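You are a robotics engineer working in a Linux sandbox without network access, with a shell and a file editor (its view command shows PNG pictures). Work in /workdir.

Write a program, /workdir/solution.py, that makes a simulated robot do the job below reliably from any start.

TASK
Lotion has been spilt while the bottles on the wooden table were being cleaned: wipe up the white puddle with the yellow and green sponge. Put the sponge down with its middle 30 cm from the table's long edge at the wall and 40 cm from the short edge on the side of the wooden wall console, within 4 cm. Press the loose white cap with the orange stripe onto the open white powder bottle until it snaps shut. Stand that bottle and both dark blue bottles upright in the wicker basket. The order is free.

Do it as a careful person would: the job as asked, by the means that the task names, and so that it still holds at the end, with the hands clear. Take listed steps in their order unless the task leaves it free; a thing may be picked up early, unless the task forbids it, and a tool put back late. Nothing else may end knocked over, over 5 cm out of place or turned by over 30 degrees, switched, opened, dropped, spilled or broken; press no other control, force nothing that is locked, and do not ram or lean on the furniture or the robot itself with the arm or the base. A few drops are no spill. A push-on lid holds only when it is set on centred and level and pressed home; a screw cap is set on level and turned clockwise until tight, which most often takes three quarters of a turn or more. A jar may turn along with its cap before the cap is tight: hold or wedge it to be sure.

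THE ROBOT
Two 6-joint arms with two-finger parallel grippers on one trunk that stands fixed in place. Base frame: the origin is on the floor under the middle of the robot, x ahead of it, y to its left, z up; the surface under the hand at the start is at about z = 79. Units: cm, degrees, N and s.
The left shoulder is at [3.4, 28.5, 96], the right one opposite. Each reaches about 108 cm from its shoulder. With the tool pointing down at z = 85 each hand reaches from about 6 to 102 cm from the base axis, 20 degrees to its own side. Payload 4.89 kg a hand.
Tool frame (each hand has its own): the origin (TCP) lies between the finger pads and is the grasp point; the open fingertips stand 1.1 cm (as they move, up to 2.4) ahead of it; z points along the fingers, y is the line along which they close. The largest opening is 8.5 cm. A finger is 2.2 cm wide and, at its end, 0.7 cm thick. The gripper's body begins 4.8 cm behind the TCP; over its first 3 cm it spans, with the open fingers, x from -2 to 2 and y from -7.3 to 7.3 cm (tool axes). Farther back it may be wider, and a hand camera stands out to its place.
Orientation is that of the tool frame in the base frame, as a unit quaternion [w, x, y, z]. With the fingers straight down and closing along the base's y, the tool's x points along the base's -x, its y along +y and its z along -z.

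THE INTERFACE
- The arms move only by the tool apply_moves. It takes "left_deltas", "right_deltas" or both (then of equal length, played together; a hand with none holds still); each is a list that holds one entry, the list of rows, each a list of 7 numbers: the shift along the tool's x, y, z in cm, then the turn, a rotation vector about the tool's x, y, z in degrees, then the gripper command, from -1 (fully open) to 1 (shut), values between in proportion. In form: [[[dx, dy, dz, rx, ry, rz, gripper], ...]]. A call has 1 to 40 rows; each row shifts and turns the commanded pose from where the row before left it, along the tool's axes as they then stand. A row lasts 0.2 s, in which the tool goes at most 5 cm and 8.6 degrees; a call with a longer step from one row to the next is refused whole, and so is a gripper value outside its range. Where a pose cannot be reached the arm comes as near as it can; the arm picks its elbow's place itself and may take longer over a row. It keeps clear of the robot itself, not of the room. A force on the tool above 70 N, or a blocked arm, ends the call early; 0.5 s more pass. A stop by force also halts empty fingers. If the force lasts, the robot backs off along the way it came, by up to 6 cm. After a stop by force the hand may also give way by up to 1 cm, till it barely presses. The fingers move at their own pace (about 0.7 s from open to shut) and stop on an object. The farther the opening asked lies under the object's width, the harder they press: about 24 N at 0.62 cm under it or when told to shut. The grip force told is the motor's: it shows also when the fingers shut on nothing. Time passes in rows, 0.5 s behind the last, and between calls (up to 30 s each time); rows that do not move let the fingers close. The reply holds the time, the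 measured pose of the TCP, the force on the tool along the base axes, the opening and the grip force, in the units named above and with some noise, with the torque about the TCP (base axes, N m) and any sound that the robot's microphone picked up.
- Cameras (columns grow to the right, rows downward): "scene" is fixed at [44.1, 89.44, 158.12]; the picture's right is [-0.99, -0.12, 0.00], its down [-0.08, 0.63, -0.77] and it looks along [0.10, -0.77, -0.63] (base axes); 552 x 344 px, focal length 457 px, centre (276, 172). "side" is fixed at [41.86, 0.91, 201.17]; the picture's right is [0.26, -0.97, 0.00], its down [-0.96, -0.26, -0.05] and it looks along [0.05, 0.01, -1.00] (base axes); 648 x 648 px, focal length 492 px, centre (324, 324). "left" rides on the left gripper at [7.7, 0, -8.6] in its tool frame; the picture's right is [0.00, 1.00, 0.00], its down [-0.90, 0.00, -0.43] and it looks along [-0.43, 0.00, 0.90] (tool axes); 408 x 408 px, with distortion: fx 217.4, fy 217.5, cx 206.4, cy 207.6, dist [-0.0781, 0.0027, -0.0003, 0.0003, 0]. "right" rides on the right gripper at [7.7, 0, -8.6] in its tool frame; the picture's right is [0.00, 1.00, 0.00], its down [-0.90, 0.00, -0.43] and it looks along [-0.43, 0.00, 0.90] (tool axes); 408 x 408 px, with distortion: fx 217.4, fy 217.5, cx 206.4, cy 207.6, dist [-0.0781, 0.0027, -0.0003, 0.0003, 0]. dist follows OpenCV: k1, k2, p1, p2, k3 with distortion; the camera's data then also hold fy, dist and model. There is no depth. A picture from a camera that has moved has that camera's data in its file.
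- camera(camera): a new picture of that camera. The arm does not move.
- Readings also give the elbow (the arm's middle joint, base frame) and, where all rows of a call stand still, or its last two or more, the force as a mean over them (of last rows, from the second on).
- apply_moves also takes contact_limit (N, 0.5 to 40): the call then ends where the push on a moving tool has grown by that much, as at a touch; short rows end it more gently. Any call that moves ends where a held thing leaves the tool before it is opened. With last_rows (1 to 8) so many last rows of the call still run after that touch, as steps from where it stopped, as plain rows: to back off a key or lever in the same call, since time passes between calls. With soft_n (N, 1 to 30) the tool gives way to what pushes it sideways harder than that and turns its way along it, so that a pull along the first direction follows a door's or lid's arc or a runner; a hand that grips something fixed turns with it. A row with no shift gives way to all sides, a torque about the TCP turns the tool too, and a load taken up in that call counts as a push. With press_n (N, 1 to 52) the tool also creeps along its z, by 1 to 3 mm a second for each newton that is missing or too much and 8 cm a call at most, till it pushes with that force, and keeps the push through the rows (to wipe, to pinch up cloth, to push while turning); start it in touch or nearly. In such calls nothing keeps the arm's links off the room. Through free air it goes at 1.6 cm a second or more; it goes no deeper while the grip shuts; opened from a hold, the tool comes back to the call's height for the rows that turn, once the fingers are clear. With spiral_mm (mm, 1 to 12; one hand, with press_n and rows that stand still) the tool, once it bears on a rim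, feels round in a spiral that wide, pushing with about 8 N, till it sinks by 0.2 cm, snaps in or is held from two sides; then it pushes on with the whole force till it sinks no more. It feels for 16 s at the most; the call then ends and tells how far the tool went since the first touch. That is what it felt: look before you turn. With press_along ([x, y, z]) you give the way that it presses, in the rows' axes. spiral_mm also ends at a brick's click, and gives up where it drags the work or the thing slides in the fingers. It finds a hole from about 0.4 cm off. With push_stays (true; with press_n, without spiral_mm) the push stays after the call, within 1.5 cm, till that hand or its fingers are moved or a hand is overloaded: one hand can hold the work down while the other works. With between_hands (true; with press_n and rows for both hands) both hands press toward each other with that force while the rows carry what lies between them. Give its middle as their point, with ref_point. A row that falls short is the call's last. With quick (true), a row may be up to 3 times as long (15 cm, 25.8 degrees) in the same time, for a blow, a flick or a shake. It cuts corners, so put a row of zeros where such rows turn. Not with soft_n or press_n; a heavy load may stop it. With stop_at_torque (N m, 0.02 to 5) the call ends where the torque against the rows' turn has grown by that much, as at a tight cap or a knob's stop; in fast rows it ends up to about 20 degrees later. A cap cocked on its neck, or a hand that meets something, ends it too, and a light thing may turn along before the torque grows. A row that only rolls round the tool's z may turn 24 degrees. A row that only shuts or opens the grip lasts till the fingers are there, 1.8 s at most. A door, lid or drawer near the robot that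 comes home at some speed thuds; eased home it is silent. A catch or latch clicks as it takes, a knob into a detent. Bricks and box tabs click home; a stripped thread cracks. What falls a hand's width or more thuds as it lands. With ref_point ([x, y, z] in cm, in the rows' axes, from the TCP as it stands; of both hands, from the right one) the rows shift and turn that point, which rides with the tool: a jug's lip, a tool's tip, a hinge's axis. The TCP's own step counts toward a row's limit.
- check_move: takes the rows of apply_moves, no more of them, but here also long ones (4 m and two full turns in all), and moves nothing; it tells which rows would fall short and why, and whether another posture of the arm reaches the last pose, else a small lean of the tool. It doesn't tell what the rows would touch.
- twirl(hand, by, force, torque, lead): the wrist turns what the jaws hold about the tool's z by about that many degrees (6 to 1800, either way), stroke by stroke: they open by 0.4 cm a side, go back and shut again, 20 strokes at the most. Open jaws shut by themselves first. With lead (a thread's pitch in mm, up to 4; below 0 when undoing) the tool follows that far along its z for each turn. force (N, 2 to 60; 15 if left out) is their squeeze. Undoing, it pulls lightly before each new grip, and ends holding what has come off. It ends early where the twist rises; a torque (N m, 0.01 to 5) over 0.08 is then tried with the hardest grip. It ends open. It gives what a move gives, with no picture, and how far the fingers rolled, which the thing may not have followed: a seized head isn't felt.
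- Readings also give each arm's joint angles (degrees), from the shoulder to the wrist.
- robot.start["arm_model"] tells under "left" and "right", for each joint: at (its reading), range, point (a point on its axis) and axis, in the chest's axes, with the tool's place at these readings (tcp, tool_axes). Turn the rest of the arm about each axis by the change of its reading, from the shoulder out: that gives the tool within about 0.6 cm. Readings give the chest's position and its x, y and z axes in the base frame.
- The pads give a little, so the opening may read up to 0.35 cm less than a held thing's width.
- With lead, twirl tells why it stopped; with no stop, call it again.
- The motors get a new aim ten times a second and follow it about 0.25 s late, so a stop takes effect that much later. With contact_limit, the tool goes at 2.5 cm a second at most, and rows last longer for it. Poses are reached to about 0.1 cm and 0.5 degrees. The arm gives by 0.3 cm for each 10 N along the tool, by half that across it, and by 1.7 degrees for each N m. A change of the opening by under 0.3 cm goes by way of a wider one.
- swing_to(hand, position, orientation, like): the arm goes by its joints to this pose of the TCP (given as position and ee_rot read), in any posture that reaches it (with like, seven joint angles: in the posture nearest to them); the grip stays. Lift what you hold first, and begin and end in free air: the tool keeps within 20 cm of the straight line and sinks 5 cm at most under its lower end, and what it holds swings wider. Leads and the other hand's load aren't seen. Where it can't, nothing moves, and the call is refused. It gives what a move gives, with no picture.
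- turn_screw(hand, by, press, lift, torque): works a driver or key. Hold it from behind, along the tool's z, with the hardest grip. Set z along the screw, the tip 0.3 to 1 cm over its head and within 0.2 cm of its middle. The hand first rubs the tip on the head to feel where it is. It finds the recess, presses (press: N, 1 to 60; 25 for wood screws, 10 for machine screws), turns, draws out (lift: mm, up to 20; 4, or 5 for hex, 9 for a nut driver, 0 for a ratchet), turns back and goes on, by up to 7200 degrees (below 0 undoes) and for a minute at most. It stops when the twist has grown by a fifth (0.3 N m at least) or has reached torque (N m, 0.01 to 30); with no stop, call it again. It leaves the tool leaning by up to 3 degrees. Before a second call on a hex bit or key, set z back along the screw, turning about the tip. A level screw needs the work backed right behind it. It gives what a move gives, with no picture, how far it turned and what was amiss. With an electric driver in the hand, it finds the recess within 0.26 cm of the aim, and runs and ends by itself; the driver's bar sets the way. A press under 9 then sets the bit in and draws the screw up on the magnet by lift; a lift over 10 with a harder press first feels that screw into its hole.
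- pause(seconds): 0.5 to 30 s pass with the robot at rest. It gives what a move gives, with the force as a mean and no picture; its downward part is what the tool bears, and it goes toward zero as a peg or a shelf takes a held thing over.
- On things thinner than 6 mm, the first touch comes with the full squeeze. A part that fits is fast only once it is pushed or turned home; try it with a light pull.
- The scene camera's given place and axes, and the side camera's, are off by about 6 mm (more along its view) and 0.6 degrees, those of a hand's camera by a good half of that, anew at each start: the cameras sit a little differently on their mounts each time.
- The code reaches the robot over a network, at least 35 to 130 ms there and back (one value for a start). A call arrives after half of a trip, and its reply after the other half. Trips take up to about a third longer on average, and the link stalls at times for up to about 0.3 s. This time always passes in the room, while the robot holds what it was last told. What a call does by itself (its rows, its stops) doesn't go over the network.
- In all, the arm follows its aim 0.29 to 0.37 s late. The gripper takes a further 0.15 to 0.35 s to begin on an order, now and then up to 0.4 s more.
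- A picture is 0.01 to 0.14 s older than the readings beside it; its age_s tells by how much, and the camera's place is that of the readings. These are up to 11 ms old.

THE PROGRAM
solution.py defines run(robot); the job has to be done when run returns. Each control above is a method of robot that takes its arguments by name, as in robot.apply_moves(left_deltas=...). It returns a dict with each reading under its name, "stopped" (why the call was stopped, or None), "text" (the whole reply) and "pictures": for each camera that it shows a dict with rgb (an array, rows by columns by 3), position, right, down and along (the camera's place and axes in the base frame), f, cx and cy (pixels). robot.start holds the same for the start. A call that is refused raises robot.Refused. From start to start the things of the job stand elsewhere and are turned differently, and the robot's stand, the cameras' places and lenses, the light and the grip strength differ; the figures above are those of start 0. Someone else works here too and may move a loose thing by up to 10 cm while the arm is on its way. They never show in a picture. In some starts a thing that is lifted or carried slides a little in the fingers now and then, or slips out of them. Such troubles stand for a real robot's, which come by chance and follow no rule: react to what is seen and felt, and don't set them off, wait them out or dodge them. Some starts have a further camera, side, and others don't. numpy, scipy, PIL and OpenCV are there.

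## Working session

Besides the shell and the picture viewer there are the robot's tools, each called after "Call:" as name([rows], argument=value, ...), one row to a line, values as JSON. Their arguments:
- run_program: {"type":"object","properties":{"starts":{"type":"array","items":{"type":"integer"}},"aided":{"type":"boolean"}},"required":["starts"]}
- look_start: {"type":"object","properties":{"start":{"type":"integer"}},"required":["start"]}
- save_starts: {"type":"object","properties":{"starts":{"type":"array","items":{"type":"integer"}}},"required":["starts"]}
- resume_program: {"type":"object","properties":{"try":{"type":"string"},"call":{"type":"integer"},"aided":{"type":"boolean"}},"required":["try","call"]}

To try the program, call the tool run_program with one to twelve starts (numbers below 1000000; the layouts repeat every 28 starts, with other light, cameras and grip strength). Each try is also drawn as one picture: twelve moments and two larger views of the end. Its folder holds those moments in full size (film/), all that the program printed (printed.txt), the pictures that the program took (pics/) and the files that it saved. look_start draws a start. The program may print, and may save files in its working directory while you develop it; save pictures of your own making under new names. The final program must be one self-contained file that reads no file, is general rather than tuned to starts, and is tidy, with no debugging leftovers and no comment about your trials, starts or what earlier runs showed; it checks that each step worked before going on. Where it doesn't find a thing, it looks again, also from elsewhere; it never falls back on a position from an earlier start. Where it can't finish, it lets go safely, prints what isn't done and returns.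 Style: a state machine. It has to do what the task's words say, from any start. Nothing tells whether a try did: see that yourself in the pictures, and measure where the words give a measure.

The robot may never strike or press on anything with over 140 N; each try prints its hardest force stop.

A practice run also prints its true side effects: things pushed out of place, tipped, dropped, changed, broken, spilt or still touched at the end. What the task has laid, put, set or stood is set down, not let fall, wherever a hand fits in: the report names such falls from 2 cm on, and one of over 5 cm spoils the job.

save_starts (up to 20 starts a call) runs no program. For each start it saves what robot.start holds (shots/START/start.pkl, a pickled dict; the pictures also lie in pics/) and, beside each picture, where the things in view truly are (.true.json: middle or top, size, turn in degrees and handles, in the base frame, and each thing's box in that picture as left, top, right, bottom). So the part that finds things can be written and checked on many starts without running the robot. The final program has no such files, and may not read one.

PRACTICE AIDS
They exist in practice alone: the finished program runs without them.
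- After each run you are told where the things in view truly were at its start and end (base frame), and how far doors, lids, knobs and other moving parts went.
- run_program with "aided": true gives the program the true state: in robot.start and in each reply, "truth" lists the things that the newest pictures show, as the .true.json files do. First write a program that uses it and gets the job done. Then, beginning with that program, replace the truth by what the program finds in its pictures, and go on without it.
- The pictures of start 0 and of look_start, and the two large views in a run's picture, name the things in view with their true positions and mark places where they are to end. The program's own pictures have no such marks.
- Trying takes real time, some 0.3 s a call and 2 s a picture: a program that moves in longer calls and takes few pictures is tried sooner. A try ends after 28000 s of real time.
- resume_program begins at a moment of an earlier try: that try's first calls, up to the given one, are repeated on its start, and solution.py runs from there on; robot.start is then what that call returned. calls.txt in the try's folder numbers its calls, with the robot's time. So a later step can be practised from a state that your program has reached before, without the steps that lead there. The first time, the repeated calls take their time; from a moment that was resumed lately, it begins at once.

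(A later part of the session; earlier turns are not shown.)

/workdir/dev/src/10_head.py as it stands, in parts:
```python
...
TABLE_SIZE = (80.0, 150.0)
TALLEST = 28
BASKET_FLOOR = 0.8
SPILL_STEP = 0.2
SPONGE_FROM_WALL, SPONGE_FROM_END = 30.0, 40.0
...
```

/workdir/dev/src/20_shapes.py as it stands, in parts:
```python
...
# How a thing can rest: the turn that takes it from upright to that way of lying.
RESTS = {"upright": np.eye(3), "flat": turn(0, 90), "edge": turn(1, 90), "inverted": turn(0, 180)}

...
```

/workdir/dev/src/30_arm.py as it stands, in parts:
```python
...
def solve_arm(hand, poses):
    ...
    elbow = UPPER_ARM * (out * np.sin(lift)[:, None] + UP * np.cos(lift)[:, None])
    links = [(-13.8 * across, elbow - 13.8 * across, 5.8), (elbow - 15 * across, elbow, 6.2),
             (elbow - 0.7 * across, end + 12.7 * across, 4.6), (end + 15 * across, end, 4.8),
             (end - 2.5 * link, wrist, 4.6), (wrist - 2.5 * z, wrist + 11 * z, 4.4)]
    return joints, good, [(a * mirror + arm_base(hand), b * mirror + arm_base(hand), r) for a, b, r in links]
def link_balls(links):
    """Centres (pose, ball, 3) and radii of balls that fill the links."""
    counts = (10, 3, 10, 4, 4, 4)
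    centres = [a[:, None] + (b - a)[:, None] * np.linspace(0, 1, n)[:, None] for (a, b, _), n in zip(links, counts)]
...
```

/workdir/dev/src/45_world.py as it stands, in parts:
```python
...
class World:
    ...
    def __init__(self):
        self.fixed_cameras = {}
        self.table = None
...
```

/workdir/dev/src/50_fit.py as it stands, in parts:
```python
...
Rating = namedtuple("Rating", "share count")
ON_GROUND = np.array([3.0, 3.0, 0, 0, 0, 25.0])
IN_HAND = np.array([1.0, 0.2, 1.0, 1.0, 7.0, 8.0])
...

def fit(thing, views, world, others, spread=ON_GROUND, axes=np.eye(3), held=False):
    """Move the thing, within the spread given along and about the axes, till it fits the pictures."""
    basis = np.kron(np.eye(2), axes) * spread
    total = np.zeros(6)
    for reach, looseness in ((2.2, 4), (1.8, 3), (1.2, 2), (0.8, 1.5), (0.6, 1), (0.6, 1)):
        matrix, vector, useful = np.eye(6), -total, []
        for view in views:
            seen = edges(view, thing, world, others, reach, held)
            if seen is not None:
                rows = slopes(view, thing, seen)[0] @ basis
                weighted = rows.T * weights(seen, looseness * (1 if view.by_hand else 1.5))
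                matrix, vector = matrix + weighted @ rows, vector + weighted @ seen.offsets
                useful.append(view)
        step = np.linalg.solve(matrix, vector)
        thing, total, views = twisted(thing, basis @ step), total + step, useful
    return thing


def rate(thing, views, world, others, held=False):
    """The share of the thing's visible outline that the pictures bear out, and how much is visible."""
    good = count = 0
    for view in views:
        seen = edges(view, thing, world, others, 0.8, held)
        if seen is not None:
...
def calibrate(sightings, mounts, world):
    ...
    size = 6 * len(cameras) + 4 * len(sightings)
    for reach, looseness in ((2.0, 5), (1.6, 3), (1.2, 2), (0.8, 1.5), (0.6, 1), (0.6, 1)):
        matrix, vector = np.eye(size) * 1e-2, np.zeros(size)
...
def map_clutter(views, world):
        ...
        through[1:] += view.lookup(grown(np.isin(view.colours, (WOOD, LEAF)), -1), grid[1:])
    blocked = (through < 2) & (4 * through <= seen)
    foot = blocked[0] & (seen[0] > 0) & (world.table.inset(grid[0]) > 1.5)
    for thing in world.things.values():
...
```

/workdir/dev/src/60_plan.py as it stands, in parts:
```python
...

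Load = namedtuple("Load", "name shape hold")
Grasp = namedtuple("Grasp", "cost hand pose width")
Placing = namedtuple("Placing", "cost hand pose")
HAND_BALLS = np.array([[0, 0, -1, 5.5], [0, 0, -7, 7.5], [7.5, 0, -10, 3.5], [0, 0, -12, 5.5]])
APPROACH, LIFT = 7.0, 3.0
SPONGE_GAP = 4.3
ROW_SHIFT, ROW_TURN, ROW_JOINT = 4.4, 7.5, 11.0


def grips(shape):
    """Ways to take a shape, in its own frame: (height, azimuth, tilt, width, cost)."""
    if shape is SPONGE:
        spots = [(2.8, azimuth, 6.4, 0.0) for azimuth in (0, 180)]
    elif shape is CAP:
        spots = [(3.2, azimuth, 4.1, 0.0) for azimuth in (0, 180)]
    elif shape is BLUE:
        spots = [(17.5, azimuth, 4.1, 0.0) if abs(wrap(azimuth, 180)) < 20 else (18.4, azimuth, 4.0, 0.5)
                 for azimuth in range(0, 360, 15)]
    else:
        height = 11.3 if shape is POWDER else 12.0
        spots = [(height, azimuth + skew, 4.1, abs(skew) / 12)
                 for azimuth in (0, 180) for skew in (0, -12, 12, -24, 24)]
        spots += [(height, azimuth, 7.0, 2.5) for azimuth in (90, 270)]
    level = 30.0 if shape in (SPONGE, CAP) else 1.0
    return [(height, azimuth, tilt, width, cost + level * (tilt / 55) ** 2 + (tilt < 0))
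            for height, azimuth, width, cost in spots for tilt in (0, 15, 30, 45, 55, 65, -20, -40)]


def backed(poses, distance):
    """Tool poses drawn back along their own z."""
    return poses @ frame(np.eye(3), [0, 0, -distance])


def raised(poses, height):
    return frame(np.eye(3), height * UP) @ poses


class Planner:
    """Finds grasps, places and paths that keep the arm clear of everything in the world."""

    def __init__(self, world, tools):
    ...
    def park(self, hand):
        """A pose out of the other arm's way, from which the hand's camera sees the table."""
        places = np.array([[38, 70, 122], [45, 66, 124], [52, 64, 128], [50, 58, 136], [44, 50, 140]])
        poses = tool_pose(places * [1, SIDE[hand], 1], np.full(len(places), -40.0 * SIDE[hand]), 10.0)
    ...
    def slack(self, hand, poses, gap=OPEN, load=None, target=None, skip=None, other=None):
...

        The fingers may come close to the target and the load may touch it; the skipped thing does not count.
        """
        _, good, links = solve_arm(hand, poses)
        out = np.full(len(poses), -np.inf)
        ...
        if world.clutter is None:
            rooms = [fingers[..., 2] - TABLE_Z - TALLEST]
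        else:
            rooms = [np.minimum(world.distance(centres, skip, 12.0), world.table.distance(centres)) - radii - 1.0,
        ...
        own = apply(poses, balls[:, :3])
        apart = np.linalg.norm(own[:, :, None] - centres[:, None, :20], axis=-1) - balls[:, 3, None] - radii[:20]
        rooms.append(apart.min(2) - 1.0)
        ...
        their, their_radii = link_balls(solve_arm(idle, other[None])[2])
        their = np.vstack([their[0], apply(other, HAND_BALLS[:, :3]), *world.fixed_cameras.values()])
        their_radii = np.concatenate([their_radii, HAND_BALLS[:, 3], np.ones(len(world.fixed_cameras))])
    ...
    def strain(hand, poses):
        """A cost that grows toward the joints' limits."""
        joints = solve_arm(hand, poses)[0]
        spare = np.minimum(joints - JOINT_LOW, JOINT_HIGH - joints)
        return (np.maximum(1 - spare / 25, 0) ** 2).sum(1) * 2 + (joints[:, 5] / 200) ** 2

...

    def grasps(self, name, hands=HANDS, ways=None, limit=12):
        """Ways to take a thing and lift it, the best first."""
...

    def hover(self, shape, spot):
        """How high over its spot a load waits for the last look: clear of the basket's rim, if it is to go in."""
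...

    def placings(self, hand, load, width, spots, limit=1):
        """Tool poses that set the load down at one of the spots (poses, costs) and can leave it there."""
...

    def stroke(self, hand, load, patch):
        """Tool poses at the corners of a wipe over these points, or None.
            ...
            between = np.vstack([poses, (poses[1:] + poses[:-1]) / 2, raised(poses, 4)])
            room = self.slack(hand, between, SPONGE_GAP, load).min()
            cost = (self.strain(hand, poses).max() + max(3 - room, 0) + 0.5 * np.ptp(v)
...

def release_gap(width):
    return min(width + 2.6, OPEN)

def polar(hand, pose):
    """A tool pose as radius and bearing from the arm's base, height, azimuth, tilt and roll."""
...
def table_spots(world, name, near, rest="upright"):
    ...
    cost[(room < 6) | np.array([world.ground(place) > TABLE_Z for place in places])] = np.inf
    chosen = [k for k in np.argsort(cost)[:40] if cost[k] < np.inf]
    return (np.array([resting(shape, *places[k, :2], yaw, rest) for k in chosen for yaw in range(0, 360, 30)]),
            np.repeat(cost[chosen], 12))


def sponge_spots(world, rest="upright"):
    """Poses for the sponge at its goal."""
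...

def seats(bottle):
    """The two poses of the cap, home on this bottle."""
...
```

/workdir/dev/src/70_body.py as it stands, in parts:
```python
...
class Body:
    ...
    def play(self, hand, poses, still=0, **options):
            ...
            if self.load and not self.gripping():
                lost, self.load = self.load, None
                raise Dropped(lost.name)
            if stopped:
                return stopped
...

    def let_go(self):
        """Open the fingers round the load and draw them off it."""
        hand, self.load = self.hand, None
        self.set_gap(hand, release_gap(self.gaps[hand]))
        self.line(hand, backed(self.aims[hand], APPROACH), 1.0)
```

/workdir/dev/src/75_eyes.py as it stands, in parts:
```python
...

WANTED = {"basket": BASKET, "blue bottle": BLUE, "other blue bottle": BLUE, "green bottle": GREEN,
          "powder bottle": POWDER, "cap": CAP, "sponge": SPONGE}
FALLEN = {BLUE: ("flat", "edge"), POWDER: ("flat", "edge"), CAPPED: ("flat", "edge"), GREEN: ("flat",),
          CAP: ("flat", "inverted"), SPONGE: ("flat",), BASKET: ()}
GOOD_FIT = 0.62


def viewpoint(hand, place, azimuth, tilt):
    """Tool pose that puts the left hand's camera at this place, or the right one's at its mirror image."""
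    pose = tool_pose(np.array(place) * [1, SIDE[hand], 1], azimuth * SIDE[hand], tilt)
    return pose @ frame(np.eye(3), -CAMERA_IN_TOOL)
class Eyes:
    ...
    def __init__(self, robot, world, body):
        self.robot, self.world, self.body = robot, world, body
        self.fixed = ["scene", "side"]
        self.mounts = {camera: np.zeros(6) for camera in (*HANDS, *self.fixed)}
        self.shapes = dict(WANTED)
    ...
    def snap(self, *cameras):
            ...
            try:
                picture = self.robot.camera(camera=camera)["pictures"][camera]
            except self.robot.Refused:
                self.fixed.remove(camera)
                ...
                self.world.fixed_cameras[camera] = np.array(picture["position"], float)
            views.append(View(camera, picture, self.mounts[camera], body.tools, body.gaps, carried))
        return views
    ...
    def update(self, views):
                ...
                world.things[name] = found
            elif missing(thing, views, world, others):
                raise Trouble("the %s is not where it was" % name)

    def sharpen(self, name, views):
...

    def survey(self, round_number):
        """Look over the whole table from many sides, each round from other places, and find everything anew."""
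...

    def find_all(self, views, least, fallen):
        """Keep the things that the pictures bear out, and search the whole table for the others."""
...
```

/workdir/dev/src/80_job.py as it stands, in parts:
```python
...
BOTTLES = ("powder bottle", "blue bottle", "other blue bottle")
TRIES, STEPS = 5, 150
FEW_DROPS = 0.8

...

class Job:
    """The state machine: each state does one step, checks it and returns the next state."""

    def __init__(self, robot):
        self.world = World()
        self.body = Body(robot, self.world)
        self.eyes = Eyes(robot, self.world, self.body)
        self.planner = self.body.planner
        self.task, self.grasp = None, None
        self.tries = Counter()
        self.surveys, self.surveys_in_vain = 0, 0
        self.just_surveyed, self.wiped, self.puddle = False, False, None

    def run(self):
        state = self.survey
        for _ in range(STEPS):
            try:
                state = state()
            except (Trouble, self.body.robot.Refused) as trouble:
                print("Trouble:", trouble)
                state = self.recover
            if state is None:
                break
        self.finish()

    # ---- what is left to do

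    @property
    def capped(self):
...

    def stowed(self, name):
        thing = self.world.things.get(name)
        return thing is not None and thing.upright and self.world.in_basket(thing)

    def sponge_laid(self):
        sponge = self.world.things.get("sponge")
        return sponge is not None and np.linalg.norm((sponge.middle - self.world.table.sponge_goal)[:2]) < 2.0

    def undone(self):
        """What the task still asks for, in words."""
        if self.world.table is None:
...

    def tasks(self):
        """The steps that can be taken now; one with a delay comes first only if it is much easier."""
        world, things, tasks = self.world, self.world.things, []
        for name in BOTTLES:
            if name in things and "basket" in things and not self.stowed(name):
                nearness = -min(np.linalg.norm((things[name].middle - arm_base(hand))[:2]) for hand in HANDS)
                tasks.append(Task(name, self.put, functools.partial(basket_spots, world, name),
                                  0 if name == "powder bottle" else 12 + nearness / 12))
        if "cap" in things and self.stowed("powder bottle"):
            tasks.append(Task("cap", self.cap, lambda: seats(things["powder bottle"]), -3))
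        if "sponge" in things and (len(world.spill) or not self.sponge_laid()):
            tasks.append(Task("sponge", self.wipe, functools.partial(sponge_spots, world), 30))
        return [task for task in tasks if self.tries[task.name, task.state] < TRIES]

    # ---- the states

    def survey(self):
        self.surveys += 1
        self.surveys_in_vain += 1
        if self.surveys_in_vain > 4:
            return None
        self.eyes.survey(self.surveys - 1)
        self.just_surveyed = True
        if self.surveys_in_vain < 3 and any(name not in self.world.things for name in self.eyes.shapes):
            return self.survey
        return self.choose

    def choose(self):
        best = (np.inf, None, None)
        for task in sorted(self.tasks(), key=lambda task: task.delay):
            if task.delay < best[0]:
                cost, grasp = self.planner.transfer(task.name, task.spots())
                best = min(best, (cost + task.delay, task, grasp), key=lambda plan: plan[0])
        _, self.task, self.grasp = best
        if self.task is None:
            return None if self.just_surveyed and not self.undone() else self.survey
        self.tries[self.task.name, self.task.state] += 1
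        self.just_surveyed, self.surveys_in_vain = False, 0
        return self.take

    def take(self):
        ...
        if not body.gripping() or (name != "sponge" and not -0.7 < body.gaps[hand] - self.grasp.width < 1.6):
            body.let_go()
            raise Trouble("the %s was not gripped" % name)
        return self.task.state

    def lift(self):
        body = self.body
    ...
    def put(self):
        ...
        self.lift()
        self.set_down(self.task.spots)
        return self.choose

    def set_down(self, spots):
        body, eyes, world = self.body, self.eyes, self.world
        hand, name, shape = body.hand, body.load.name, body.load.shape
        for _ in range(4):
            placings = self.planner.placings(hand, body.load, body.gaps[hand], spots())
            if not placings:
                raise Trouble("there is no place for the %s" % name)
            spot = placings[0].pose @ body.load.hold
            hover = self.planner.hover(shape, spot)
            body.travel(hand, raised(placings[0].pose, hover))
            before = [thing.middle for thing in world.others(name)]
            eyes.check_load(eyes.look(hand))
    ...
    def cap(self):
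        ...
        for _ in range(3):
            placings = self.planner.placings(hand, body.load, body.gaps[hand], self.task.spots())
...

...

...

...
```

```bash
cd /workdir/dev; cp -r src src_v1; cat > e1.py <<'E'
from ed import *
# arm model
sub(30,"""    links = [(-13.8 * across, elbow - 13.8 * across, 5.8), (elbow - 15 * across, elbow, 6.2),
             (elbow - 0.7 * across, end + 12.7 * across, 4.6), (end + 15 * across, end, 4.8),
             (end - 2.5 * link, wrist, 4.6), (wrist - 2.5 * z, wrist + 11 * z, 4.4)]""",
"""    links = [(-4 * across, -16 * across, 6.2), (-13.8 * across, elbow - 13.8 * across, 5.8),
             (elbow - 15 * across, elbow, 6.2), (elbow - 0.7 * across, end + 12.7 * across, 4.6),
             (end + 15 * across, end, 4.8), (end - 2.5 * link, wrist, 4.6), (wrist - 2.5 * z, wrist + 11 * z, 4.4)]""")
sub(30,"counts = (10, 3, 10, 4, 4, 4)","counts = (3, 10, 3, 10, 4, 4, 4)")
sub(60,"centres[:, None, :20], axis=-1) - balls[:, 3, None] - radii[:20]","centres[:, None, :23], axis=-1) - balls[:, 3, None] - radii[:23]")
sub(10,"TALLEST = 28\n","TALLEST = 28\nFRONT_X = 16.5\n")
sub(60,"""            rooms = [fingers[..., 2] - TABLE_Z - TALLEST]
""","""            off_front = np.maximum(centres[..., ::2] * [-1, 1] - [-FRONT_X, TABLE_Z + BASKET.height], 0)
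            rooms = [fingers[..., 2] - TABLE_Z - TALLEST, np.linalg.norm(off_front, axis=-1) - radii - 0.5]
""")
sub(60,"""        The fingers may come close to the target and the load may touch it; the skipped thing does not count.
""","""        The fingers may come close to the target and the load may touch it; the skipped thing does not count.
        Until the table is mapped, the fingers stay above the tallest things and the links above the basket.
""")
sub(60,"[[38, 70, 122], [45, 66, 124], [52, 64, 128], [50, 58, 136], [44, 50, 140]]","[[38, 70, 122], [45, 66, 124], [52, 64, 128], [56, 54, 130], [52, 42, 134]]")
# grips
between(60,"Load = namedtuple","def backed",'''Load = namedtuple("Load", "name shape hold")
Grasp = namedtuple("Grasp", "cost hand pose width")
HAND_BALLS = np.array([[0, 0, -1, 5.5], [0, 0, -7, 7.5], [7.5, 0, -10, 3.5], [0, 0, -12, 5.5]])
APPROACH, LIFT = 7.0, 3.0
ROW_SHIFT, ROW_TURN, ROW_JOINT = 4.4, 7.5, 11.0
NARROW, WIDE, ROUND = (0, 180), (90, 270), range(0, 360, 15)
LEANS = (0, 15, 30, 45, 55, 65, -20, -40, -55)

# Where to take each shape: the width between the fingers, then height, azimuths, tilts, how far the TCP
# stays back from the shape's axis, and a cost. The powder bottle is held on its shoulder's edge, since a
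# pad that ends just under that edge hooks into it.
GRIPS = {
    BLUE: [(4.1, 17.5, NARROW, LEANS, 0.0, 0.0), (4.1, 18.4, ROUND, LEANS, 0.0, 0.5),
           (4.1, 18.2, ROUND, (55, 65, -55, -65), 0.8, 2.0)],
    POWDER: [(4.1, 12.2, np.add(NARROW, skew), LEANS, 0.0, abs(skew) / 12) for skew in (0, -12, 12, -24, 24)]
    + [(7.0, 12.2, WIDE, LEANS, 0.0, 2.5), (7.0, 8.0, WIDE, (55, 65, -55, -65), 0.4, 3.0)],
    CAP: [(4.1, 3.2, np.add(NARROW, skew), (0, 15, 30, -15, -30), 0.0, abs(skew) / 6) for skew in (0, -15, 15)]
    + [(7.0, 2.8, WIDE, (0, 15, 30, -15, -30), 0.0, 4.0), (7.0, 2.0, WIDE, (45, 135, -45, -135), 0.6, 0.0)],
    SPONGE: [(6.4, 2.8, NARROW, (0, 15, 30, -15, -30), 0.0, 0.0), (6.4, 1.6, NARROW, (45, -45), 1.5, 0.0)],
}
GRIPS[CAPPED] = GRIPS[POWDER]


@functools.lru_cache(maxsize=None)
def grips(shape):
    """For each width of a grip on this shape, the tool poses in the shape's frame and their costs."""
    ways, level = {}, 1.0 if shape.height > 10 else 30.0
    for width, height, azimuths, tilts, back, cost in GRIPS[shape]:
        for azimuth, tilt in itertools.product(azimuths, tilts):
            ways.setdefault(width, []).append((backed(tool_pose(height * UP, azimuth, tilt), back),
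                                               cost + level * (min(abs(tilt), 65) / 55) ** 2 + (tilt < 0)))
    return {width: [np.array(column) for column in zip(*rows)] for width, rows in ways.items()}


def open_gap(width):
    """The opening with which the fingers come to a thing of this width, and leave it."""
    return min(width + 2.8, OPEN)


def shut_gap(shape, width):
    """The opening to ask for so as to hold a thing; the soft sponge is only squeezed a little."""
    return 0.67 * width if shape is SPONGE else 0.0


''')
between(60,"    def grasps(","    def hover(",'''    def grasps(self, name, limit=12):
        """Ways to take a thing and lift it, the best first."""
        thing, found = self.world.things[name], []
        for width, (poses, cost) in grips(thing.shape).items():
            poses = thing.pose @ poses
            stages = [(backed(poses, share * APPROACH), dict(gap=open_gap(width), target=name)) for share in (0, 0.4, 1)]
            stages += [(raised(poses, height), dict(gap=width, skip=name)) for height in (0, LIFT)]
            found += [Grasp(total, hand, poses[k], width)
                      for hand in HANDS for total, k in self.sweep(hand, stages, cost, limit)]
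        return sorted(found, key=lambda grasp: grasp.cost)

''')
between(60,"    def placings(","    def stroke(",'''    def placing(self, hand, load, width, spots):
        """The cost and tool pose of the best way to leave the load at one of the spots (poses, costs)."""
        if not len(spots[0]):
            return np.inf, None
        poses, hover = spots[0] @ inverse(load.hold), self.hover(load.shape, spots[0][0])
        onto = "powder bottle" if spots[0][0][2, 3] > TABLE_Z + SHOULDER - 1 else None
        stages = [(raised(poses, share * hover), dict(gap=width, load=load, target=onto))
                  for share in (0, 0.3, 0.65, 1)]
        stages += [(backed(poses, distance), dict(gap=open_gap(width), skip=load.name, target=onto))
                   for distance in (0, APPROACH)]
        ranked = self.sweep(hand, stages, spots[1], 1)
        return (ranked[0][0], poses[ranked[0][1]]) if ranked else (np.inf, None)

    def transfer(self, name, spots):
        """The whole cost, and the best grasp from which the thing can be set down at one of the spots."""
        thing, best = self.world.things[name], (np.inf, None)
        for grasp in self.grasps(name):
            if grasp.cost >= best[0]:
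                break
            load = Load(name, thing.shape, inverse(grasp.pose) @ thing.pose)
            cost = grasp.cost + self.placing(grasp.hand, load, grasp.width, spots)[0]
            best = min(best, (cost, grasp), key=lambda pair: pair[0])
        return best

''')
between(60,"def release_gap","def polar","")
sub(60,"def stroke(self, hand, load, patch):","def stroke(self, hand, load, gap, patch):")
sub(60,"between, SPONGE_GAP, load","between, gap, load")
sub(60,"""    chosen = [k for k in np.argsort(cost)[:40] if cost[k] < np.inf]
    return (np.array([resting(shape, *places[k, :2], yaw, rest) for k in chosen for yaw in range(0, 360, 30)]),
            np.repeat(cost[chosen], 12))""","""    chosen = [k for k in np.argsort(cost)[:40] if cost[k] < np.inf]
    poses = np.array([resting(shape, *places[k, :2], yaw, rest) for k in chosen for yaw in range(0, 360, 30)])
    poses = poses.reshape(-1, 4, 4)
    return np.vstack([poses, poses @ frame(turn(2, 180), 0)]), np.tile(np.repeat(cost[chosen], 12), 2)""")
between(60,"def sponge_spots","def seats",'''def sponge_spots(point):
    """Poses for the sponge flat on the table with its middle over this point."""
    return np.array([resting(SPONGE, *point[:2], yaw) for yaw in ROUND]), np.zeros(len(ROUND))


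''')
# fit with blur
between(50,"def fit(","def rate(",'''def fit(thing, views, world, others, spread=ON_GROUND, axes=np.eye(3), held=False):
    """Move the thing, within the spread given along and about the axes, till it fits the pictures.

    Each picture may also show the thing a little fatter or thinner, as blur does.
    """
    basis = np.kron(np.eye(2), axes) * spread
    total = np.zeros(6)
    for reach, looseness in FIT_ROUNDS:
        matrix, vector, useful = np.eye(6 + len(views)), np.append(-total, np.zeros(len(views))), []
        for k, view in enumerate(views):
            seen = edges(view, thing, world, others, reach, held)
            if seen is not None:
                rows = np.zeros((len(seen.found), len(vector)))
                rows[:, :6], rows[:, 6 + k] = slopes(view, thing, seen)[0] @ basis, BLUR
                weighted = rows.T * weights(seen, looseness * (1 if view.by_hand else 1.5))
                matrix, vector = matrix + weighted @ rows, vector + weighted @ seen.offsets
                useful.append(view)
        step = np.linalg.solve(matrix, vector)[:6]
        thing, total, views = twisted(thing, basis @ step), total + step, useful
    return thing


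''')
sub(50,"ON_GROUND = ","BLUR = 1.5\nFIT_ROUNDS = ((2.2, 4), (1.8, 3), (1.2, 2), (0.8, 1.5), (0.6, 1), (0.6, 1))\nON_GROUND = ")
sub(50,"""        if seen is not None:
            good += (seen.found & (np.abs(seen.offsets) < seen.sigma""","""        if seen is not None:
            offsets = seen.offsets - np.clip(np.median(seen.offsets * seen.found), -BLUR / 2, BLUR / 2)
            good += (seen.found & (np.abs(offsets) < seen.sigma""")
sub(50,"for reach, looseness in ((2.0, 5), (1.6, 3), (1.2, 2), (0.8, 1.5), (0.6, 1), (0.6, 1)):","for reach, looseness in FIT_ROUNDS:")
sub(50,"    blocked = (through < 2) & (4 * through <= seen)\n","    blocked = (through < np.where(grid[..., 2] > TABLE_Z + 8, 1, 2)) & (4 * through <= seen)\n")
# body
between(70,"    def let_go(",None,'''    def let_go(self):
        """Open the fingers round the load, wider if its weight still hangs on them, and draw them off it."""
        hand, self.load = self.hand, None
        for opening in (open_gap(self.gaps[hand]), OPEN):
            self.set_gap(hand, opening)
            self.play(hand, [], still=3)
            if self.force(hand)[2] > -1.0:
                break
        self.line(hand, backed(self.aims[hand], APPROACH), 1.0)

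    def back_off(self, hand):
        """Open the empty fingers and raise them off whatever is near."""
        self.set_gap(hand, OPEN)
        heights = np.arange(1.0, 11)
        way_up = np.array([raised(self.aims[hand], height) for height in heights])
        room = self.planner.slack(hand, np.vstack([self.aims[hand][None], way_up]))
        free = np.logical_and.accumulate(room[1:] > min(room[0], 0) - 0.5)
        if free.any():
            self.line(hand, way_up[free][-1])


''')
# eyes
sub(75,'''WANTED = {"basket": BASKET, "blue bottle": BLUE, "other blue bottle": BLUE, "green bottle": GREEN,
          "powder bottle": POWDER, "cap": CAP, "sponge": SPONGE}''','''WANTED = {"basket": BASKET, "blue bottle": BLUE, "other blue bottle": BLUE, "powder bottle": POWDER,
          "green bottle": GREEN, "cap": CAP, "sponge": SPONGE}''')
sub(75,"GOOD_FIT = 0.62\n","""GOOD_FIT = 0.62

# The left hand camera's place, azimuth and tilt for the views of a survey.
HIGH_VIEWS = (((40, 27, 137), 0, -12), ((64, 22, 132), 0, 8), ((75, 20, 124), -60, -5), ((79, 48, 128), -90, 0))
LOW_VIEWS = (((44, 74, 114), -80, 35),)
""")
sub(75,'''        self.fixed = ["scene", "side"]
''','''        self.fixed = [camera for camera in robot.start["pictures"] if camera not in HANDS]
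        world.fixed_cameras = [robot.start["pictures"][camera]["position"] for camera in self.fixed]
''')
between(75,"            try:\n                picture","            views.append",'''            picture = self.robot.camera(camera=camera)["pictures"][camera]
''')
sub(45,"self.fixed_cameras = {}","self.fixed_cameras = []")
sub(60,"*world.fixed_cameras.values()","*world.fixed_cameras")
sub(75,"""            elif missing(thing, views, world, others):
""","""            elif missing(thing, views, world, others):
                del world.things[name]
""")
between(75,"    def survey(","    def find_all(",'''    def tour(self, viewpoints, shift):
        """Pictures from those of the viewpoints that each hand can reach; the hands end parked."""
        body, views = self.body, []
        for hand in HANDS:
            for place, azimuth, tilt in viewpoints:
                pose = viewpoint(hand, place + shift, azimuth, tilt)
                if body.planner.slack(hand, pose[None])[0] > 0:
                    body.travel(hand, pose)
                    views += self.snap(hand)
            body.park(hand)
        return views

    def survey(self, round_number):
        """Look over the whole table from many sides, each round from other places, and find everything anew."""
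        shift = np.array([[0, 0, 0], [-4, 9, 3], [-3, -7, -2]][round_number % 3])
        for hand in HANDS:
            self.body.set_gap(hand, OPEN)
            self.body.park(hand)
        views = self.tour(HIGH_VIEWS, shift)
        if not self.calibrated:
            self.sketch(views)
        views += self.tour(LOW_VIEWS, shift * UP)
        latest = self.snap(*HANDS, *self.fixed)
        if not self.calibrated:
            self.tune(views + latest)
        latest = [view for view in latest if view.by_hand or view.name in self.fixed]
        self.interpret(views + latest)
        self.update(latest)

    def sketch(self, views):
        """A first model of the table, good enough to move about in."""
        table = find_table(views)
        if table is None:
            raise Trouble("the table was not found")
        self.world.table = table
        self.find_all(views, 0.4, fallen=False)
        map_clutter(views, self.world)

    def tune(self, views):
        """Work out how the cameras sit on their mounts; a fixed one that disagrees is not used."""
        world = self.world
        calibrate([(name, views) for name in world.things], self.mounts, world)
        for camera in list(self.fixed):
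            own = [view for view in views if view.name == camera]
            ratings = [rate(thing, own, world, world.others(name)) for name, thing in world.things.items()]
            if sum(r.share * r.count for r in ratings) < 0.5 * sum(r.count for r in ratings):
                self.fixed.remove(camera)
        for view in views:
            view.masks.clear()
        world.table = find_table(views) or world.table
        self.calibrated = True

    def interpret(self, views):
        self.find_all(views, GOOD_FIT - 0.1, fallen=True)
        puddle = find_puddle(views, self.world)
        if len(puddle) * SPILL_STEP ** 2 > 2:
            self.world.spill = puddle
        map_clutter(views, self.world)

''')
E
python e1.py; python - <<'E'
import pickle
s=pickle.load(open('/workdir/shots/3/start.pkl','rb')); print(s['pictures'].keys(), s['pictures']['scene']['position'])
import glob
for f in sorted(glob.glob('/workdir/shots/*/start.pkl')): print(list(pickle.load(open(f,'rb'))['pictures']),end=' ')
E
```

```text
dict_keys(['scene', 'right', 'left', 'side']) [ 88.8  124.96 169.9 ]
['scene', 'right', 'left', 'side'] ['scene', 'right', 'left', 'side'] ['scene', 'right', 'left', 'side'] ['scene', 'right', 'left', 'side'] ['scene', 'right', 'left', 'side'] ['scene', 'right', 'left', 'side'] ['scene', 'right', 'left', 'side'] ['scene', 'right', 'left', 'side'] ['scene', 'right', 'left', 'side'] ['scene', 'right', 'left', 'side'] ['scene', 'right', 'left', 'side'] ['scene', 'right', 'left', 'side'] ['scene', 'right', 'left', 'side'] ['scene', 'right', 'left', 'side'] ['scene', 'right', 'left', 'side'] ['scene', 'right', 'left', 'side'] ['scene', 'right', 'left', 'side'] ['scene', 'right', 'left', 'side'] ['scene', 'right', 'left', 'side'] ['scene', 'right', 'left', 'side'] ['scene',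 'right', 'left', 'side'] ['scene', 'right', 'left', 'side'] ['scene', 'right', 'left', 'side'] ['scene', 'right', 'left', 'side'] ['scene', 'right', 'left', 'side'] ['scene', 'right', 'left', 'side'] ['scene', 'right', 'left', 'side'] ['scene', 'right', 'left', 'side'] ['scene', 'right', 'left', 'side'] ['scene', 'right', 'left', 'side'] ['scene', 'right', 'left', 'side'] ['scene', 'right', 'left', 'side'] ['scene', 'right', 'left', 'side'] ['scene', 'right', 'left', 'side'] ['scene', 'right', 'left', 'side'] ['scene', 'right', 'left', 'side'] ['scene', 'right', 'left', 'side'] ['scene', 'right', 'left', 'side'] ['scene', 'right', 'left', 'side'] ['scene', 'right', 'left', 'side'] 
```

```bash
cd /workdir/dev; cat > e2.py <<'E'
from ed import *
sub(20,'''RESTS = {"upright": np.eye(3), "flat": turn(0, 90), "edge": turn(1, 90), "inverted": turn(0, 180)}''',
'''RESTS = {"upright": np.eye(3), "flat": turn(0, 90), "edge": turn(1, 90), "inverted": turn(0, 180)}''')
between(80,"class Job:","    # ---- what is left",'''class Job:
    """The state machine: each state does one step, checks it and returns the next state."""

    def __init__(self, robot):
        self.world = World()
        self.body = Body(robot, self.world)
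        self.eyes = Eyes(robot, self.world, self.body)
        self.planner = self.body.planner
        self.task, self.grasp = None, None
        self.tries, self.fell = Counter(), set()
        self.surveys, self.surveys_in_vain = 0, 0
        self.wiped, self.puddle = False, None

    def run(self):
        state = self.survey
        for _ in range(STEPS):
            try:
                state = state()
            except (Trouble, self.body.robot.Refused) as trouble:
                print("Trouble:", trouble)
                if isinstance(trouble, Dropped):
                    self.fell.add(trouble.name)
                state = self.recover
            if state is None:
                break
        self.finish()

''')
between(80,"    def stowed(","    def undone(",'''    def stowed(self, name):
        thing = self.world.things.get(name)
        return thing is not None and thing.upright and self.world.in_basket(thing) and name not in self.fell

    def sponge_laid(self):
        sponge = self.world.things.get("sponge")
        return (sponge is not None and sponge.upright and "sponge" not in self.fell
                and np.linalg.norm((sponge.middle - self.world.table.sponge_goal)[:2]) < 2.0)

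''')
between(80,"    def tasks(","    def lift(",'''    def tasks(self):
        """The steps that can be taken now; one with a delay comes first only if it is much easier.

        A thing that has fallen is stood up first; one that no grasp gets to its goal is set down halfway.
        """
        world, things, tasks = self.world, self.world.things, []
        for name in (name for name in (*BOTTLES, "cap", "sponge") if name in things):
            thing = things[name]
            if not thing.upright:
                rest = "flat" if thing.lean > 135 else "upright"
                tasks.append(Task(name, self.put, functools.partial(table_spots, world, name, thing.middle, rest), -25))
                continue
            if name in BOTTLES and "basket" in things and not self.stowed(name):
                distance = min(np.linalg.norm((thing.middle - arm_base(hand))[:2]) for hand in HANDS)
                tasks.append(Task(name, self.put, functools.partial(basket_spots, world, name),
                                  0 if name == "powder bottle" else 20 - distance / 12))
            elif name == "cap" and self.stowed("powder bottle"):
                tasks.append(Task(name, self.cap, lambda: seats(things["powder bottle"]), -15))
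            elif name == "sponge" and len(world.spill):
                tasks.append(Task(name, self.wipe, lambda: sponge_spots(world.spill.mean(0)), 40))
            elif name == "sponge" and not self.sponge_laid():
                tasks.append(Task(name, self.put, lambda: sponge_spots(world.table.sponge_goal), 40))
            else:
                continue
            tasks.append(Task(name, self.put, functools.partial(table_spots, world, name, HALFWAY), 100))
        return [task for task in tasks if self.tries[task.name, task.delay > 90, task.state] < TRIES]

    # ---- the states

    def survey(self):
        """Look over the table; again from other places, if something is not found."""
        self.surveys += 1
        self.surveys_in_vain += 1
        if self.surveys_in_vain > 4:
            return None
        self.eyes.survey(self.surveys - 1)
        lacking = set(self.eyes.shapes) - set(self.world.things) - {"green bottle"}
        if self.surveys_in_vain < 3 and (lacking or not (self.wiped or len(self.world.spill))):
            return self.survey
        return self.choose

    def choose(self):
        """Pick the next step; with none left, the job ends once a survey has borne that out."""
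        best = (np.inf, None, None)
        for task in sorted(self.tasks(), key=lambda task: task.delay):
            if task.delay < best[0]:
                cost, grasp = self.planner.transfer(task.name, task.spots())
                best = min(best, (cost + task.delay, task, grasp), key=lambda plan: plan[0])
        _, self.task, self.grasp = best
        if self.task is None:
            return None if self.surveys_in_vain and not self.undone() else self.survey
        self.tries[self.task.name, self.task.delay > 90, self.task.state] += 1
        self.surveys_in_vain = 0
        return self.take

    def take(self):
        """Go to the thing, look at it from close by, and grip it."""
        body, eyes, things = self.body, self.eyes, self.world.things
        name, (_, hand, planned, width) = self.task.name, self.grasp
        hold = inverse(planned) @ things[name].pose
        body.park(other_hand(hand))
        body.set_gap(hand, open_gap(width))
        body.travel(hand, backed(planned, APPROACH))
        eyes.sharpen(name, eyes.look(hand))
        thing, pose = things[name], things[name].pose @ inverse(hold)
        way_in = np.array([backed(pose, share * APPROACH) for share in (0, 0.4, 0.8)])
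        room = self.planner.slack(hand, way_in, open_gap(width), target=name).min()
        if max(gulf(planned, pose) / [1.5, 12]) > 1 or room < -0.4:
            return self.choose
        body.line(hand, way_in[2])
        if body.line(hand, pose, 0.5, still=1, contact_limit=6):
            body.line(hand, way_in[2])
            raise Trouble("the fingers met something on their way to the %s" % name)
        body.settle(hand, pose, 0.15)
        if missing(thing, eyes.snap(hand), self.world, self.world.others(name)):
            body.line(hand, way_in[2])
            raise Trouble("the %s is not between the fingers" % name)
        body.set_gap(hand, shut_gap(thing.shape, width))
        hold = inverse(body.tools[hand]) @ thing.pose
        hold[1, 3] -= apply(hold, thing.local(pose[None, :3, 3]) * UP)[0, 1]
        body.hold(hand, Load(name, thing.shape, hold))
        if not body.gripping() or (thing.shape is not SPONGE and not -0.7 < body.gaps[hand] - width < 1.6):
            body.let_go()
            raise Trouble("the %s was not gripped" % name)
        return self.task.state

''')
sub(80,"TRIES, STEPS = 5, 150\n","TRIES, STEPS = 8, 200\nHALFWAY = np.array([62.0, 0.0, TABLE_Z])\n")
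sub(80,"""            placings = self.planner.placings(hand, body.load, body.gaps[hand], spots())
            if not placings:
                raise Trouble("there is no place for the %s" % name)
            spot = placings[0].pose @ body.load.hold
            hover = self.planner.hover(shape, spot)
            body.travel(hand, raised(placings[0].pose, hover))
""","""            pose = self.planner.placing(hand, body.load, body.gaps[hand], spots())[1]
            if pose is None:
                raise Trouble("there is no place for the %s" % name)
            spot = pose @ body.load.hold
            hover = self.planner.hover(shape, spot)
            body.travel(hand, raised(pose, hover))
""")
sub(80,"""        body.let_go()
        world.things[name] = Thing(shape, spot)
""","""        body.let_go()
        self.fell.discard(name)
        world.things[name] = Thing(shape, spot)
""")
sub(80,"""            placings = self.planner.placings(hand, body.load, body.gaps[hand], self.task.spots())
            if not placings:
""","""            pose = self.planner.placing(hand, body.load, body.gaps[hand], self.task.spots())[1]
            if pose is None:
""")
sub(80,"raised(placings[0].pose, height)","raised(pose, height)")
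sub(80,"""        self.set_down(self.task.spots)
        return self.choose

    def rub(self, patch):
        body, hand = self.body, self.body.hand
        corners = self.planner.stroke(hand, body.load, patch)
        if corners is None:
            return
""","""        self.set_down(lambda: sponge_spots(world.table.sponge_goal))
        return self.choose

    def rub(self, patch):
        body, hand = self.body, self.body.hand
        corners = self.planner.stroke(hand, body.load, body.gaps[hand], patch)
        if corners is None:
            raise Trouble("the sponge cannot be brought over the spill")
""")
sub(80,"poses, SPONGE_GAP, body.load","poses, body.gaps[hand], body.load")
between(80,"    def recover(","def run(robot)",'''    def recover(self):
        """Set the load down, if there is one, get the hands clear and look at everything again."""
        body = self.body
        if body.load:
            name = body.load.name
            self.tries[name] += 1
            if self.tries[name] > 2 * TRIES:
                return None
            if self.tries[name] % 3:
                self.set_down(functools.partial(table_spots, self.world, name, self.world.things[name].middle))
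            else:
                body.lower()
        elif body.hand:
            body.back_off(body.hand)
        return self.survey

    def finish(self):
        """Let go of anything still held, get the hands clear and say how the job stands."""
        steps = [self.body.lower] * bool(self.body.load) + [functools.partial(self.body.park, hand) for hand in HANDS]
        for step in steps:
            try:
                step()
            except (Trouble, self.body.robot.Refused) as trouble:
                print("Trouble:", trouble)
        undone = self.undone()
        print("Not done: %s." % "; ".join(undone) if undone else "The job is done.")


''')
sub(70,"""                lost, self.load = self.load, None
                raise Dropped(lost.name)""","""                lost, self.load = self.load, None
                del self.world.things[lost.name]
                raise Dropped(lost.name)""")
sub(70,'''    def back_off(''','''    def lower(self):
        """Leave the load on whatever is straight below it."""
        lowest = np.vstack(self.world.things[self.load.name].parts())[:, 2].min()
        self.line(self.hand, raised(self.aims[self.hand], TABLE_Z - 2 - lowest), 0.5, contact_limit=3.5)
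        self.let_go()

    def back_off(''')
E
python e2.py; python build.py
cat > t_plan.py <<'E'
from data import *
import time
exec(source(80))
CL=pickle.load(open('clutter59.pkl','rb'))
class B: pass
def world(s):
    L,tab=layout(s); W=World(); W.table=Table(frame(np.eye(3),tab)); W.clutter=CL[0]; W.clutter_origin=CL[1]+tab
    nb=0
    for k,x,y,yaw in L:
        sh={'blue':BLUE,'green':GREEN,'powder':POWDER,'basket':BASKET,'sponge':SPONGE,'cap':CAP}[k]
        n={'blue':['blue bottle','other blue bottle'][nb%2],'green':'green bottle','powder':'powder bottle'}.get(k,k); nb+=k=='blue'
        W.things[n]=Thing(sh,resting(sh,x,y,yaw))
    g=level_grid(np.array(tab)+[-7.5,-29.5,0],np.array(tab)+[-2.5,-24.5,0],0.2).reshape(-1,3).astype(float); W.spill=g
    return W
def job(W):
    J=Job.__new__(Job); J.world=W; J.planner=P=Planner(W,{}); P.tools.update({h:P.park(h) for h in HANDS}); J.eyes=B(); J.eyes.shapes=dict(WANTED)
    J.tries=Counter(); J.fell=set(); J.surveys_in_vain=1; J.wiped=False; return J
def simulate(J):
    W,P=J.world,J.planner; out=''
    for _ in range(10):
        if J.choose()!=J.take: break
        t,g=J.task,J.grasp; th=W.things[t.name]; load=Load(t.name,th.shape,inverse(g.pose)@th.pose)
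        P.tools.update({h:P.park(h) for h in HANDS})
        c,p=P.placing(g.hand,load,g.width,t.spots()); spot=p@load.hold
        r1=P.route(g.hand,backed(g.pose,APPROACH),open_gap(g.width)); r2=P.route(g.hand,raised(p,P.hover(th.shape,spot)),g.width,load,start=raised(g.pose,LIFT))
        W.things[t.name]=Thing(th.shape,spot)
        r3=P.route(g.hand,P.park(g.hand),open_gap(g.width),start=backed(p,APPROACH))
        out+=f' {t.name[:2]}{"*" if t.delay>90 else ""} {g.hand[0]} c{g.cost:.1f}+{c:.1f} t{tool_angles(g.pose)[1]:.0f} w{g.width:.0f}{"" if all(r is not None for r in (r1,r2,r3)) else " NOROUTE"+str([r is None for r in (r1,r2,r3)])};'
        if t.state==J.cap: del W.things['cap']; J.eyes.shapes['powder bottle']=CAPPED; W.things['powder bottle']=Thing(CAPPED,W.things['powder bottle'].pose)
        if t.state==J.wipe:
            if P.stroke(g.hand,load,4.3,W.spill) is None: out+=' NOSTROKE'
            W.spill=W.spill[:0]; J.wiped=True; W.things['sponge']=Thing(SPONGE,resting(SPONGE,*W.table.sponge_goal[:2],0))
    return out+' '+str(J.undone() or '')
if __name__=='__main__':
  for s in (map(int,sys.argv[1:]) if sys.argv[1:] else range(28)):
    t0=time.time(); print(s,simulate(job(world(s))),round(time.time()-t0),flush=True)
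E
(python t_plan.py $(seq 0 2 27) > o1.txt 2>&1 &  python t_plan.py $(seq 1 2 27) > o2.txt 2>&1; wait); sort -n o1.txt o2.txt
```

```text
1782 lines
0  po l c0.3+0.1 t15 w4; ca r c0.1+0.0 t-0 w4; bl l c0.9+0.3 t30 w4; ot r c0.4+0.3 t15 w4; sp r c0.9+0.0 t-0 w6;  4
1  po l c2.5+0.1 t15 w4; ca r c0.1+0.1 t-0 w4; bl r c1.2+0.3 t45 w4; ot r c0.2+0.3 t15 w4; sp l c0.0+0.0 t-0 w6;  3
2  po r c0.2+0.0 t-0 w4; ca r c0.1+0.0 t-0 w4; ot r c0.1+0.3 t15 w4; bl l c0.1+0.5 t-0 w4; sp l c0.0+0.0 t-0 w6;  3
3  po l c0.1+0.9 t15 w4; ca l c0.1+0.1 t-0 w4; ot r c0.3+0.8 t30 w4; bl l c0.6+0.5 t15 w4; sp r c0.0+0.0 t-0 w6;  3
4  po r c0.5+0.1 t30 w4; ca r c3.5+0.1 t-0 w4; bl l c1.5+0.4 t55 w4; ot r c0.1+0.4 t15 w4; sp l c0.0+0.0 t-0 w6;  3
5  po l c3.0+0.2 t30 w7; ca l c0.1+0.0 t-0 w4; ot r c0.1+0.4 t15 w4; bl l c0.0+0.3 t-0 w4; sp r c0.0+0.0 t-0 w6;  2
6  po r c3.2+0.1 t30 w7; ca l c0.1+0.1 t-0 w4; ot l c0.2+0.5 t15 w4; bl r c0.0+0.3 t-0 w4; sp r c0.0+0.0 t-0 w6;  3
7  po l c0.1+0.1 t-0 w4; ca r c0.1+0.0 t-0 w4; bl l c0.3+0.4 t15 w4; ot r c0.8+0.4 t30 w4; sp l c0.0+0.0 t-0 w6;  3
8  po l c0.2+0.1 t-0 w4; ca r c0.1+0.1 t-0 w4; ot r c0.1+0.4 t15 w4; bl l c0.1+0.5 t15 w4; sp l c0.1+0.0 t-0 w6;  4
9  po r c4.8+0.0 t-40 w4; ca l c0.1+0.0 t-0 w4; bl r c0.1+0.4 t15 w4; ot r c0.1+0.5 t-0 w4; sp r c0.3+0.0 t-0 w6;  3
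10  po r c0.0+0.0 t-0 w4; ca r c0.1+0.0 t-0 w4; bl l c0.7+0.3 t15 w4; ot r c0.1+0.3 t-0 w4; sp r c0.9+0.0 t-0 w6;  3
11  po l c0.2+0.0 t15 w4; ca r c0.1+0.0 t-0 w4; ot r c0.1+0.3 t15 w4; bl l c0.0+0.3 t-0 w4; sp l c0.0+0.0 t-0 w6;  2
12  po r c0.1+0.0 t15 w4; ca l c2.4+0.1 t15 w4; ot r c0.8+0.3 t30 w4; bl r c0.0+0.3 t-0 w4; sp l c0.6+0.0 t-0 w6; NOSTROKE  2
13  po l c0.0+0.1 t-0 w4; ca l c0.1+0.0 t-0 w4; bl r c1.2+0.3 t45 w4; ot l c0.8+0.7 t30 w4; sp r c0.0+0.0 t-0 w6;  5
14  po l c1.0+0.0 t30 w4; ca l c0.1+0.0 t-0 w4; bl l c0.3+0.3 t30 w4; ot r c0.2+0.3 t-0 w4; sp l c0.1+0.0 t-0 w6;  3
15  po r c0.1+0.0 t15 w4; ca r c2.6+0.1 t-0 w4; ot r c0.8+0.3 t30 w4; bl l c0.1+0.5 t15 w4; sp l c0.0+0.0 t-0 w6;  3
16  po l c0.0+0.1 t-0 w4; ca l c0.1+0.1 t-0 w4; bl l c1.2+0.5 t45 w4; ot r c0.1+0.6 t15 w4; sp l c0.0+0.0 t-0 w6;  4
17  po r c0.0+0.0 t-0 w4; ca r c0.1+0.0 t-0 w4; ot r c0.8+0.3 t45 w4; bl l c0.9+0.8 t30 w4; sp l c0.0+0.0 t-0 w6;  4
18  po l c0.1+0.0 t-0 w4; ca r c6.9+0.0 t15 w7; bl l c0.1+0.3 t15 w4; ot l c0.3+0.3 t15 w4; sp l c0.0+0.0 t-0 w6;  3
19  po l c0.9+0.2 t30 w4; ca l c4.1+0.2 t15 w4; bl r c1.4+0.5 t45 w4; ot l c0.1+0.5 t15 w4; sp r c0.0+0.0 t-0 w6;  3
20  po r c0.3+0.2 t30 w4; ca r c0.1+0.0 t-0 w4; ot r c0.1+0.4 t15 w4; bl l c0.8+0.5 t30 w4; sp l c0.0+0.0 t-0 w6;  4
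21  po l c0.0+0.1 t-0 w4; ca l c4.4+0.0 t-0 w4; ot r c0.1+0.4 t15 w4; bl l c0.2+0.4 t15 w4; sp r c0.0+0.0 t-0 w6;  3
22  po l c0.0+0.1 t-0 w4; ca r c2.4+0.0 t-0 w4; ot r c0.1+0.3 t15 w4; bl l c0.1+0.4 t-0 w4; sp l c0.0+0.0 t-0 w6;  3
23  po l c0.3+0.6 t30 w4; ca l c2.7+2.8 t15 w4; bl l c0.2+0.5 t-0 w4; ot l c0.6+2.6 t30 w4; sp l c0.0+0.0 t-0 w6;  6
24  po r c0.0+0.0 t-0 w4; ca r c0.1+0.0 t-0 w4; bl r c0.0+0.3 t-0 w4; ot r c0.0+0.3 t-0 w4; sp l c0.1+0.0 t-0 w6;  2
25  po l c2.4+0.3 t30 w4; ca l c0.1+0.1 t-0 w4; bl r c0.3+0.5 t30 w4; ot r c0.3+0.9 t30 w4; sp r c1.0+0.0 t-0 w6;  3
26  ot l c1.3+0.1 t45 w4; bl l c0.6+0.3 t-0 w4; po l c8.0+1.2 t-40 w7; ca l c0.1+2.1 t-0 w4; sp l c0.0+0.0 t-0 w6;  4
27  po r c0.1+0.0 t-0 w4; ca r c0.1+0.0 t-0 w4; bl l c0.7+0.5 t45 w4; ot r c0.1+0.3 t-0 w4; sp l c0.0+0.0 t-0 w6;  2
```

```bash
cd /workdir/dev; cat > h_wipe.py <<'E'

def HOOK(job):
    import os
    b, e, w = job.body, job.eyes, job.world
    job.survey()
    v = {(60, 10): 0, (65, 15): 1, (70, 10): 2, (60, 15): 3}[tuple(int(5 * round(x / 5)) for x in w.table.pose[:2, 3])]
    print("variant", v, os.getcwd(), len(w.spill), np.ptp(w.spill, axis=0))
    job.task = [t for t in job.tasks() if t.state == job.wipe][0]
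    job.grasp = job.planner.transfer("sponge", job.task.spots())[1]
    job.take(); job.lift(); h = b.hand; c = job.puddle = w.spill.mean(0)
    pose = job.planner.placing(h, b.load, b.gaps[h], sponge_spots(c))[1]; spot = pose @ b.load.hold
    ang = np.radians(np.arange(0, 360 * 4 + 1, 30)); r = np.minimum(ang / 4, 1)
    pts = {0: [(0, 0)] + [(3, 0), (-3, 0)] * 3 + [(0, 0)] + [(0, 2), (0, -2)] * 2 + [(0, 0)],
           1: np.stack([2 * r * np.cos(ang), 2 * r * np.sin(ang)], 1),
           2: [(-8, 0), (5, 0)],
           3: np.stack([3.5 * ang / ang[-1] * np.cos(ang), 3.5 * ang / ang[-1] * np.sin(ang)], 1)}[v]
    corners = np.array([shifted(pose, spot[:3, :2] @ p) for p in np.array(pts, float)])
    for rep in range(3):
        b.travel(h, raised(corners[0], 3))
        b.line(h, raised(corners[0], -1.5), 0.4, contact_limit=3)
        depth = b.tools[h][2, 3] - corners[0][2, 3] - 0.5
        b.lines(h, raised(corners, depth), 0.3 if v == 2 else 0.7); f = b.force(h)
        job.lift(); t = job.inspect(); print(rep, "F", f, "traces", len(t), [(len(p), _r(spot[:3, :2].T @ (p.mean(0) - c), 1)) for p in patches(t)] if len(t) else "")
    b.lower()
E
python - <<'E'
from ed import *
sub(60,"""        return (np.maximum(1 - spare / 25, 0) ** 2).sum(1) * 2 + (joints[:, 5] / 200) ** 2""","""        crossing = np.maximum(-SIDE[hand] * poses[:, 1, 3], 0) / 15
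        return (np.maximum(1 - spare / 25, 0) ** 2).sum(1) * 2 + (joints[:, 5] / 200) ** 2 + crossing""")
sub(60,"A cost that grows toward the joints' limits.","A cost that grows toward the joints' limits and into the other arm's half of the table.")
E
python build.py h_wipe.py
```

```text
1807 lines
```

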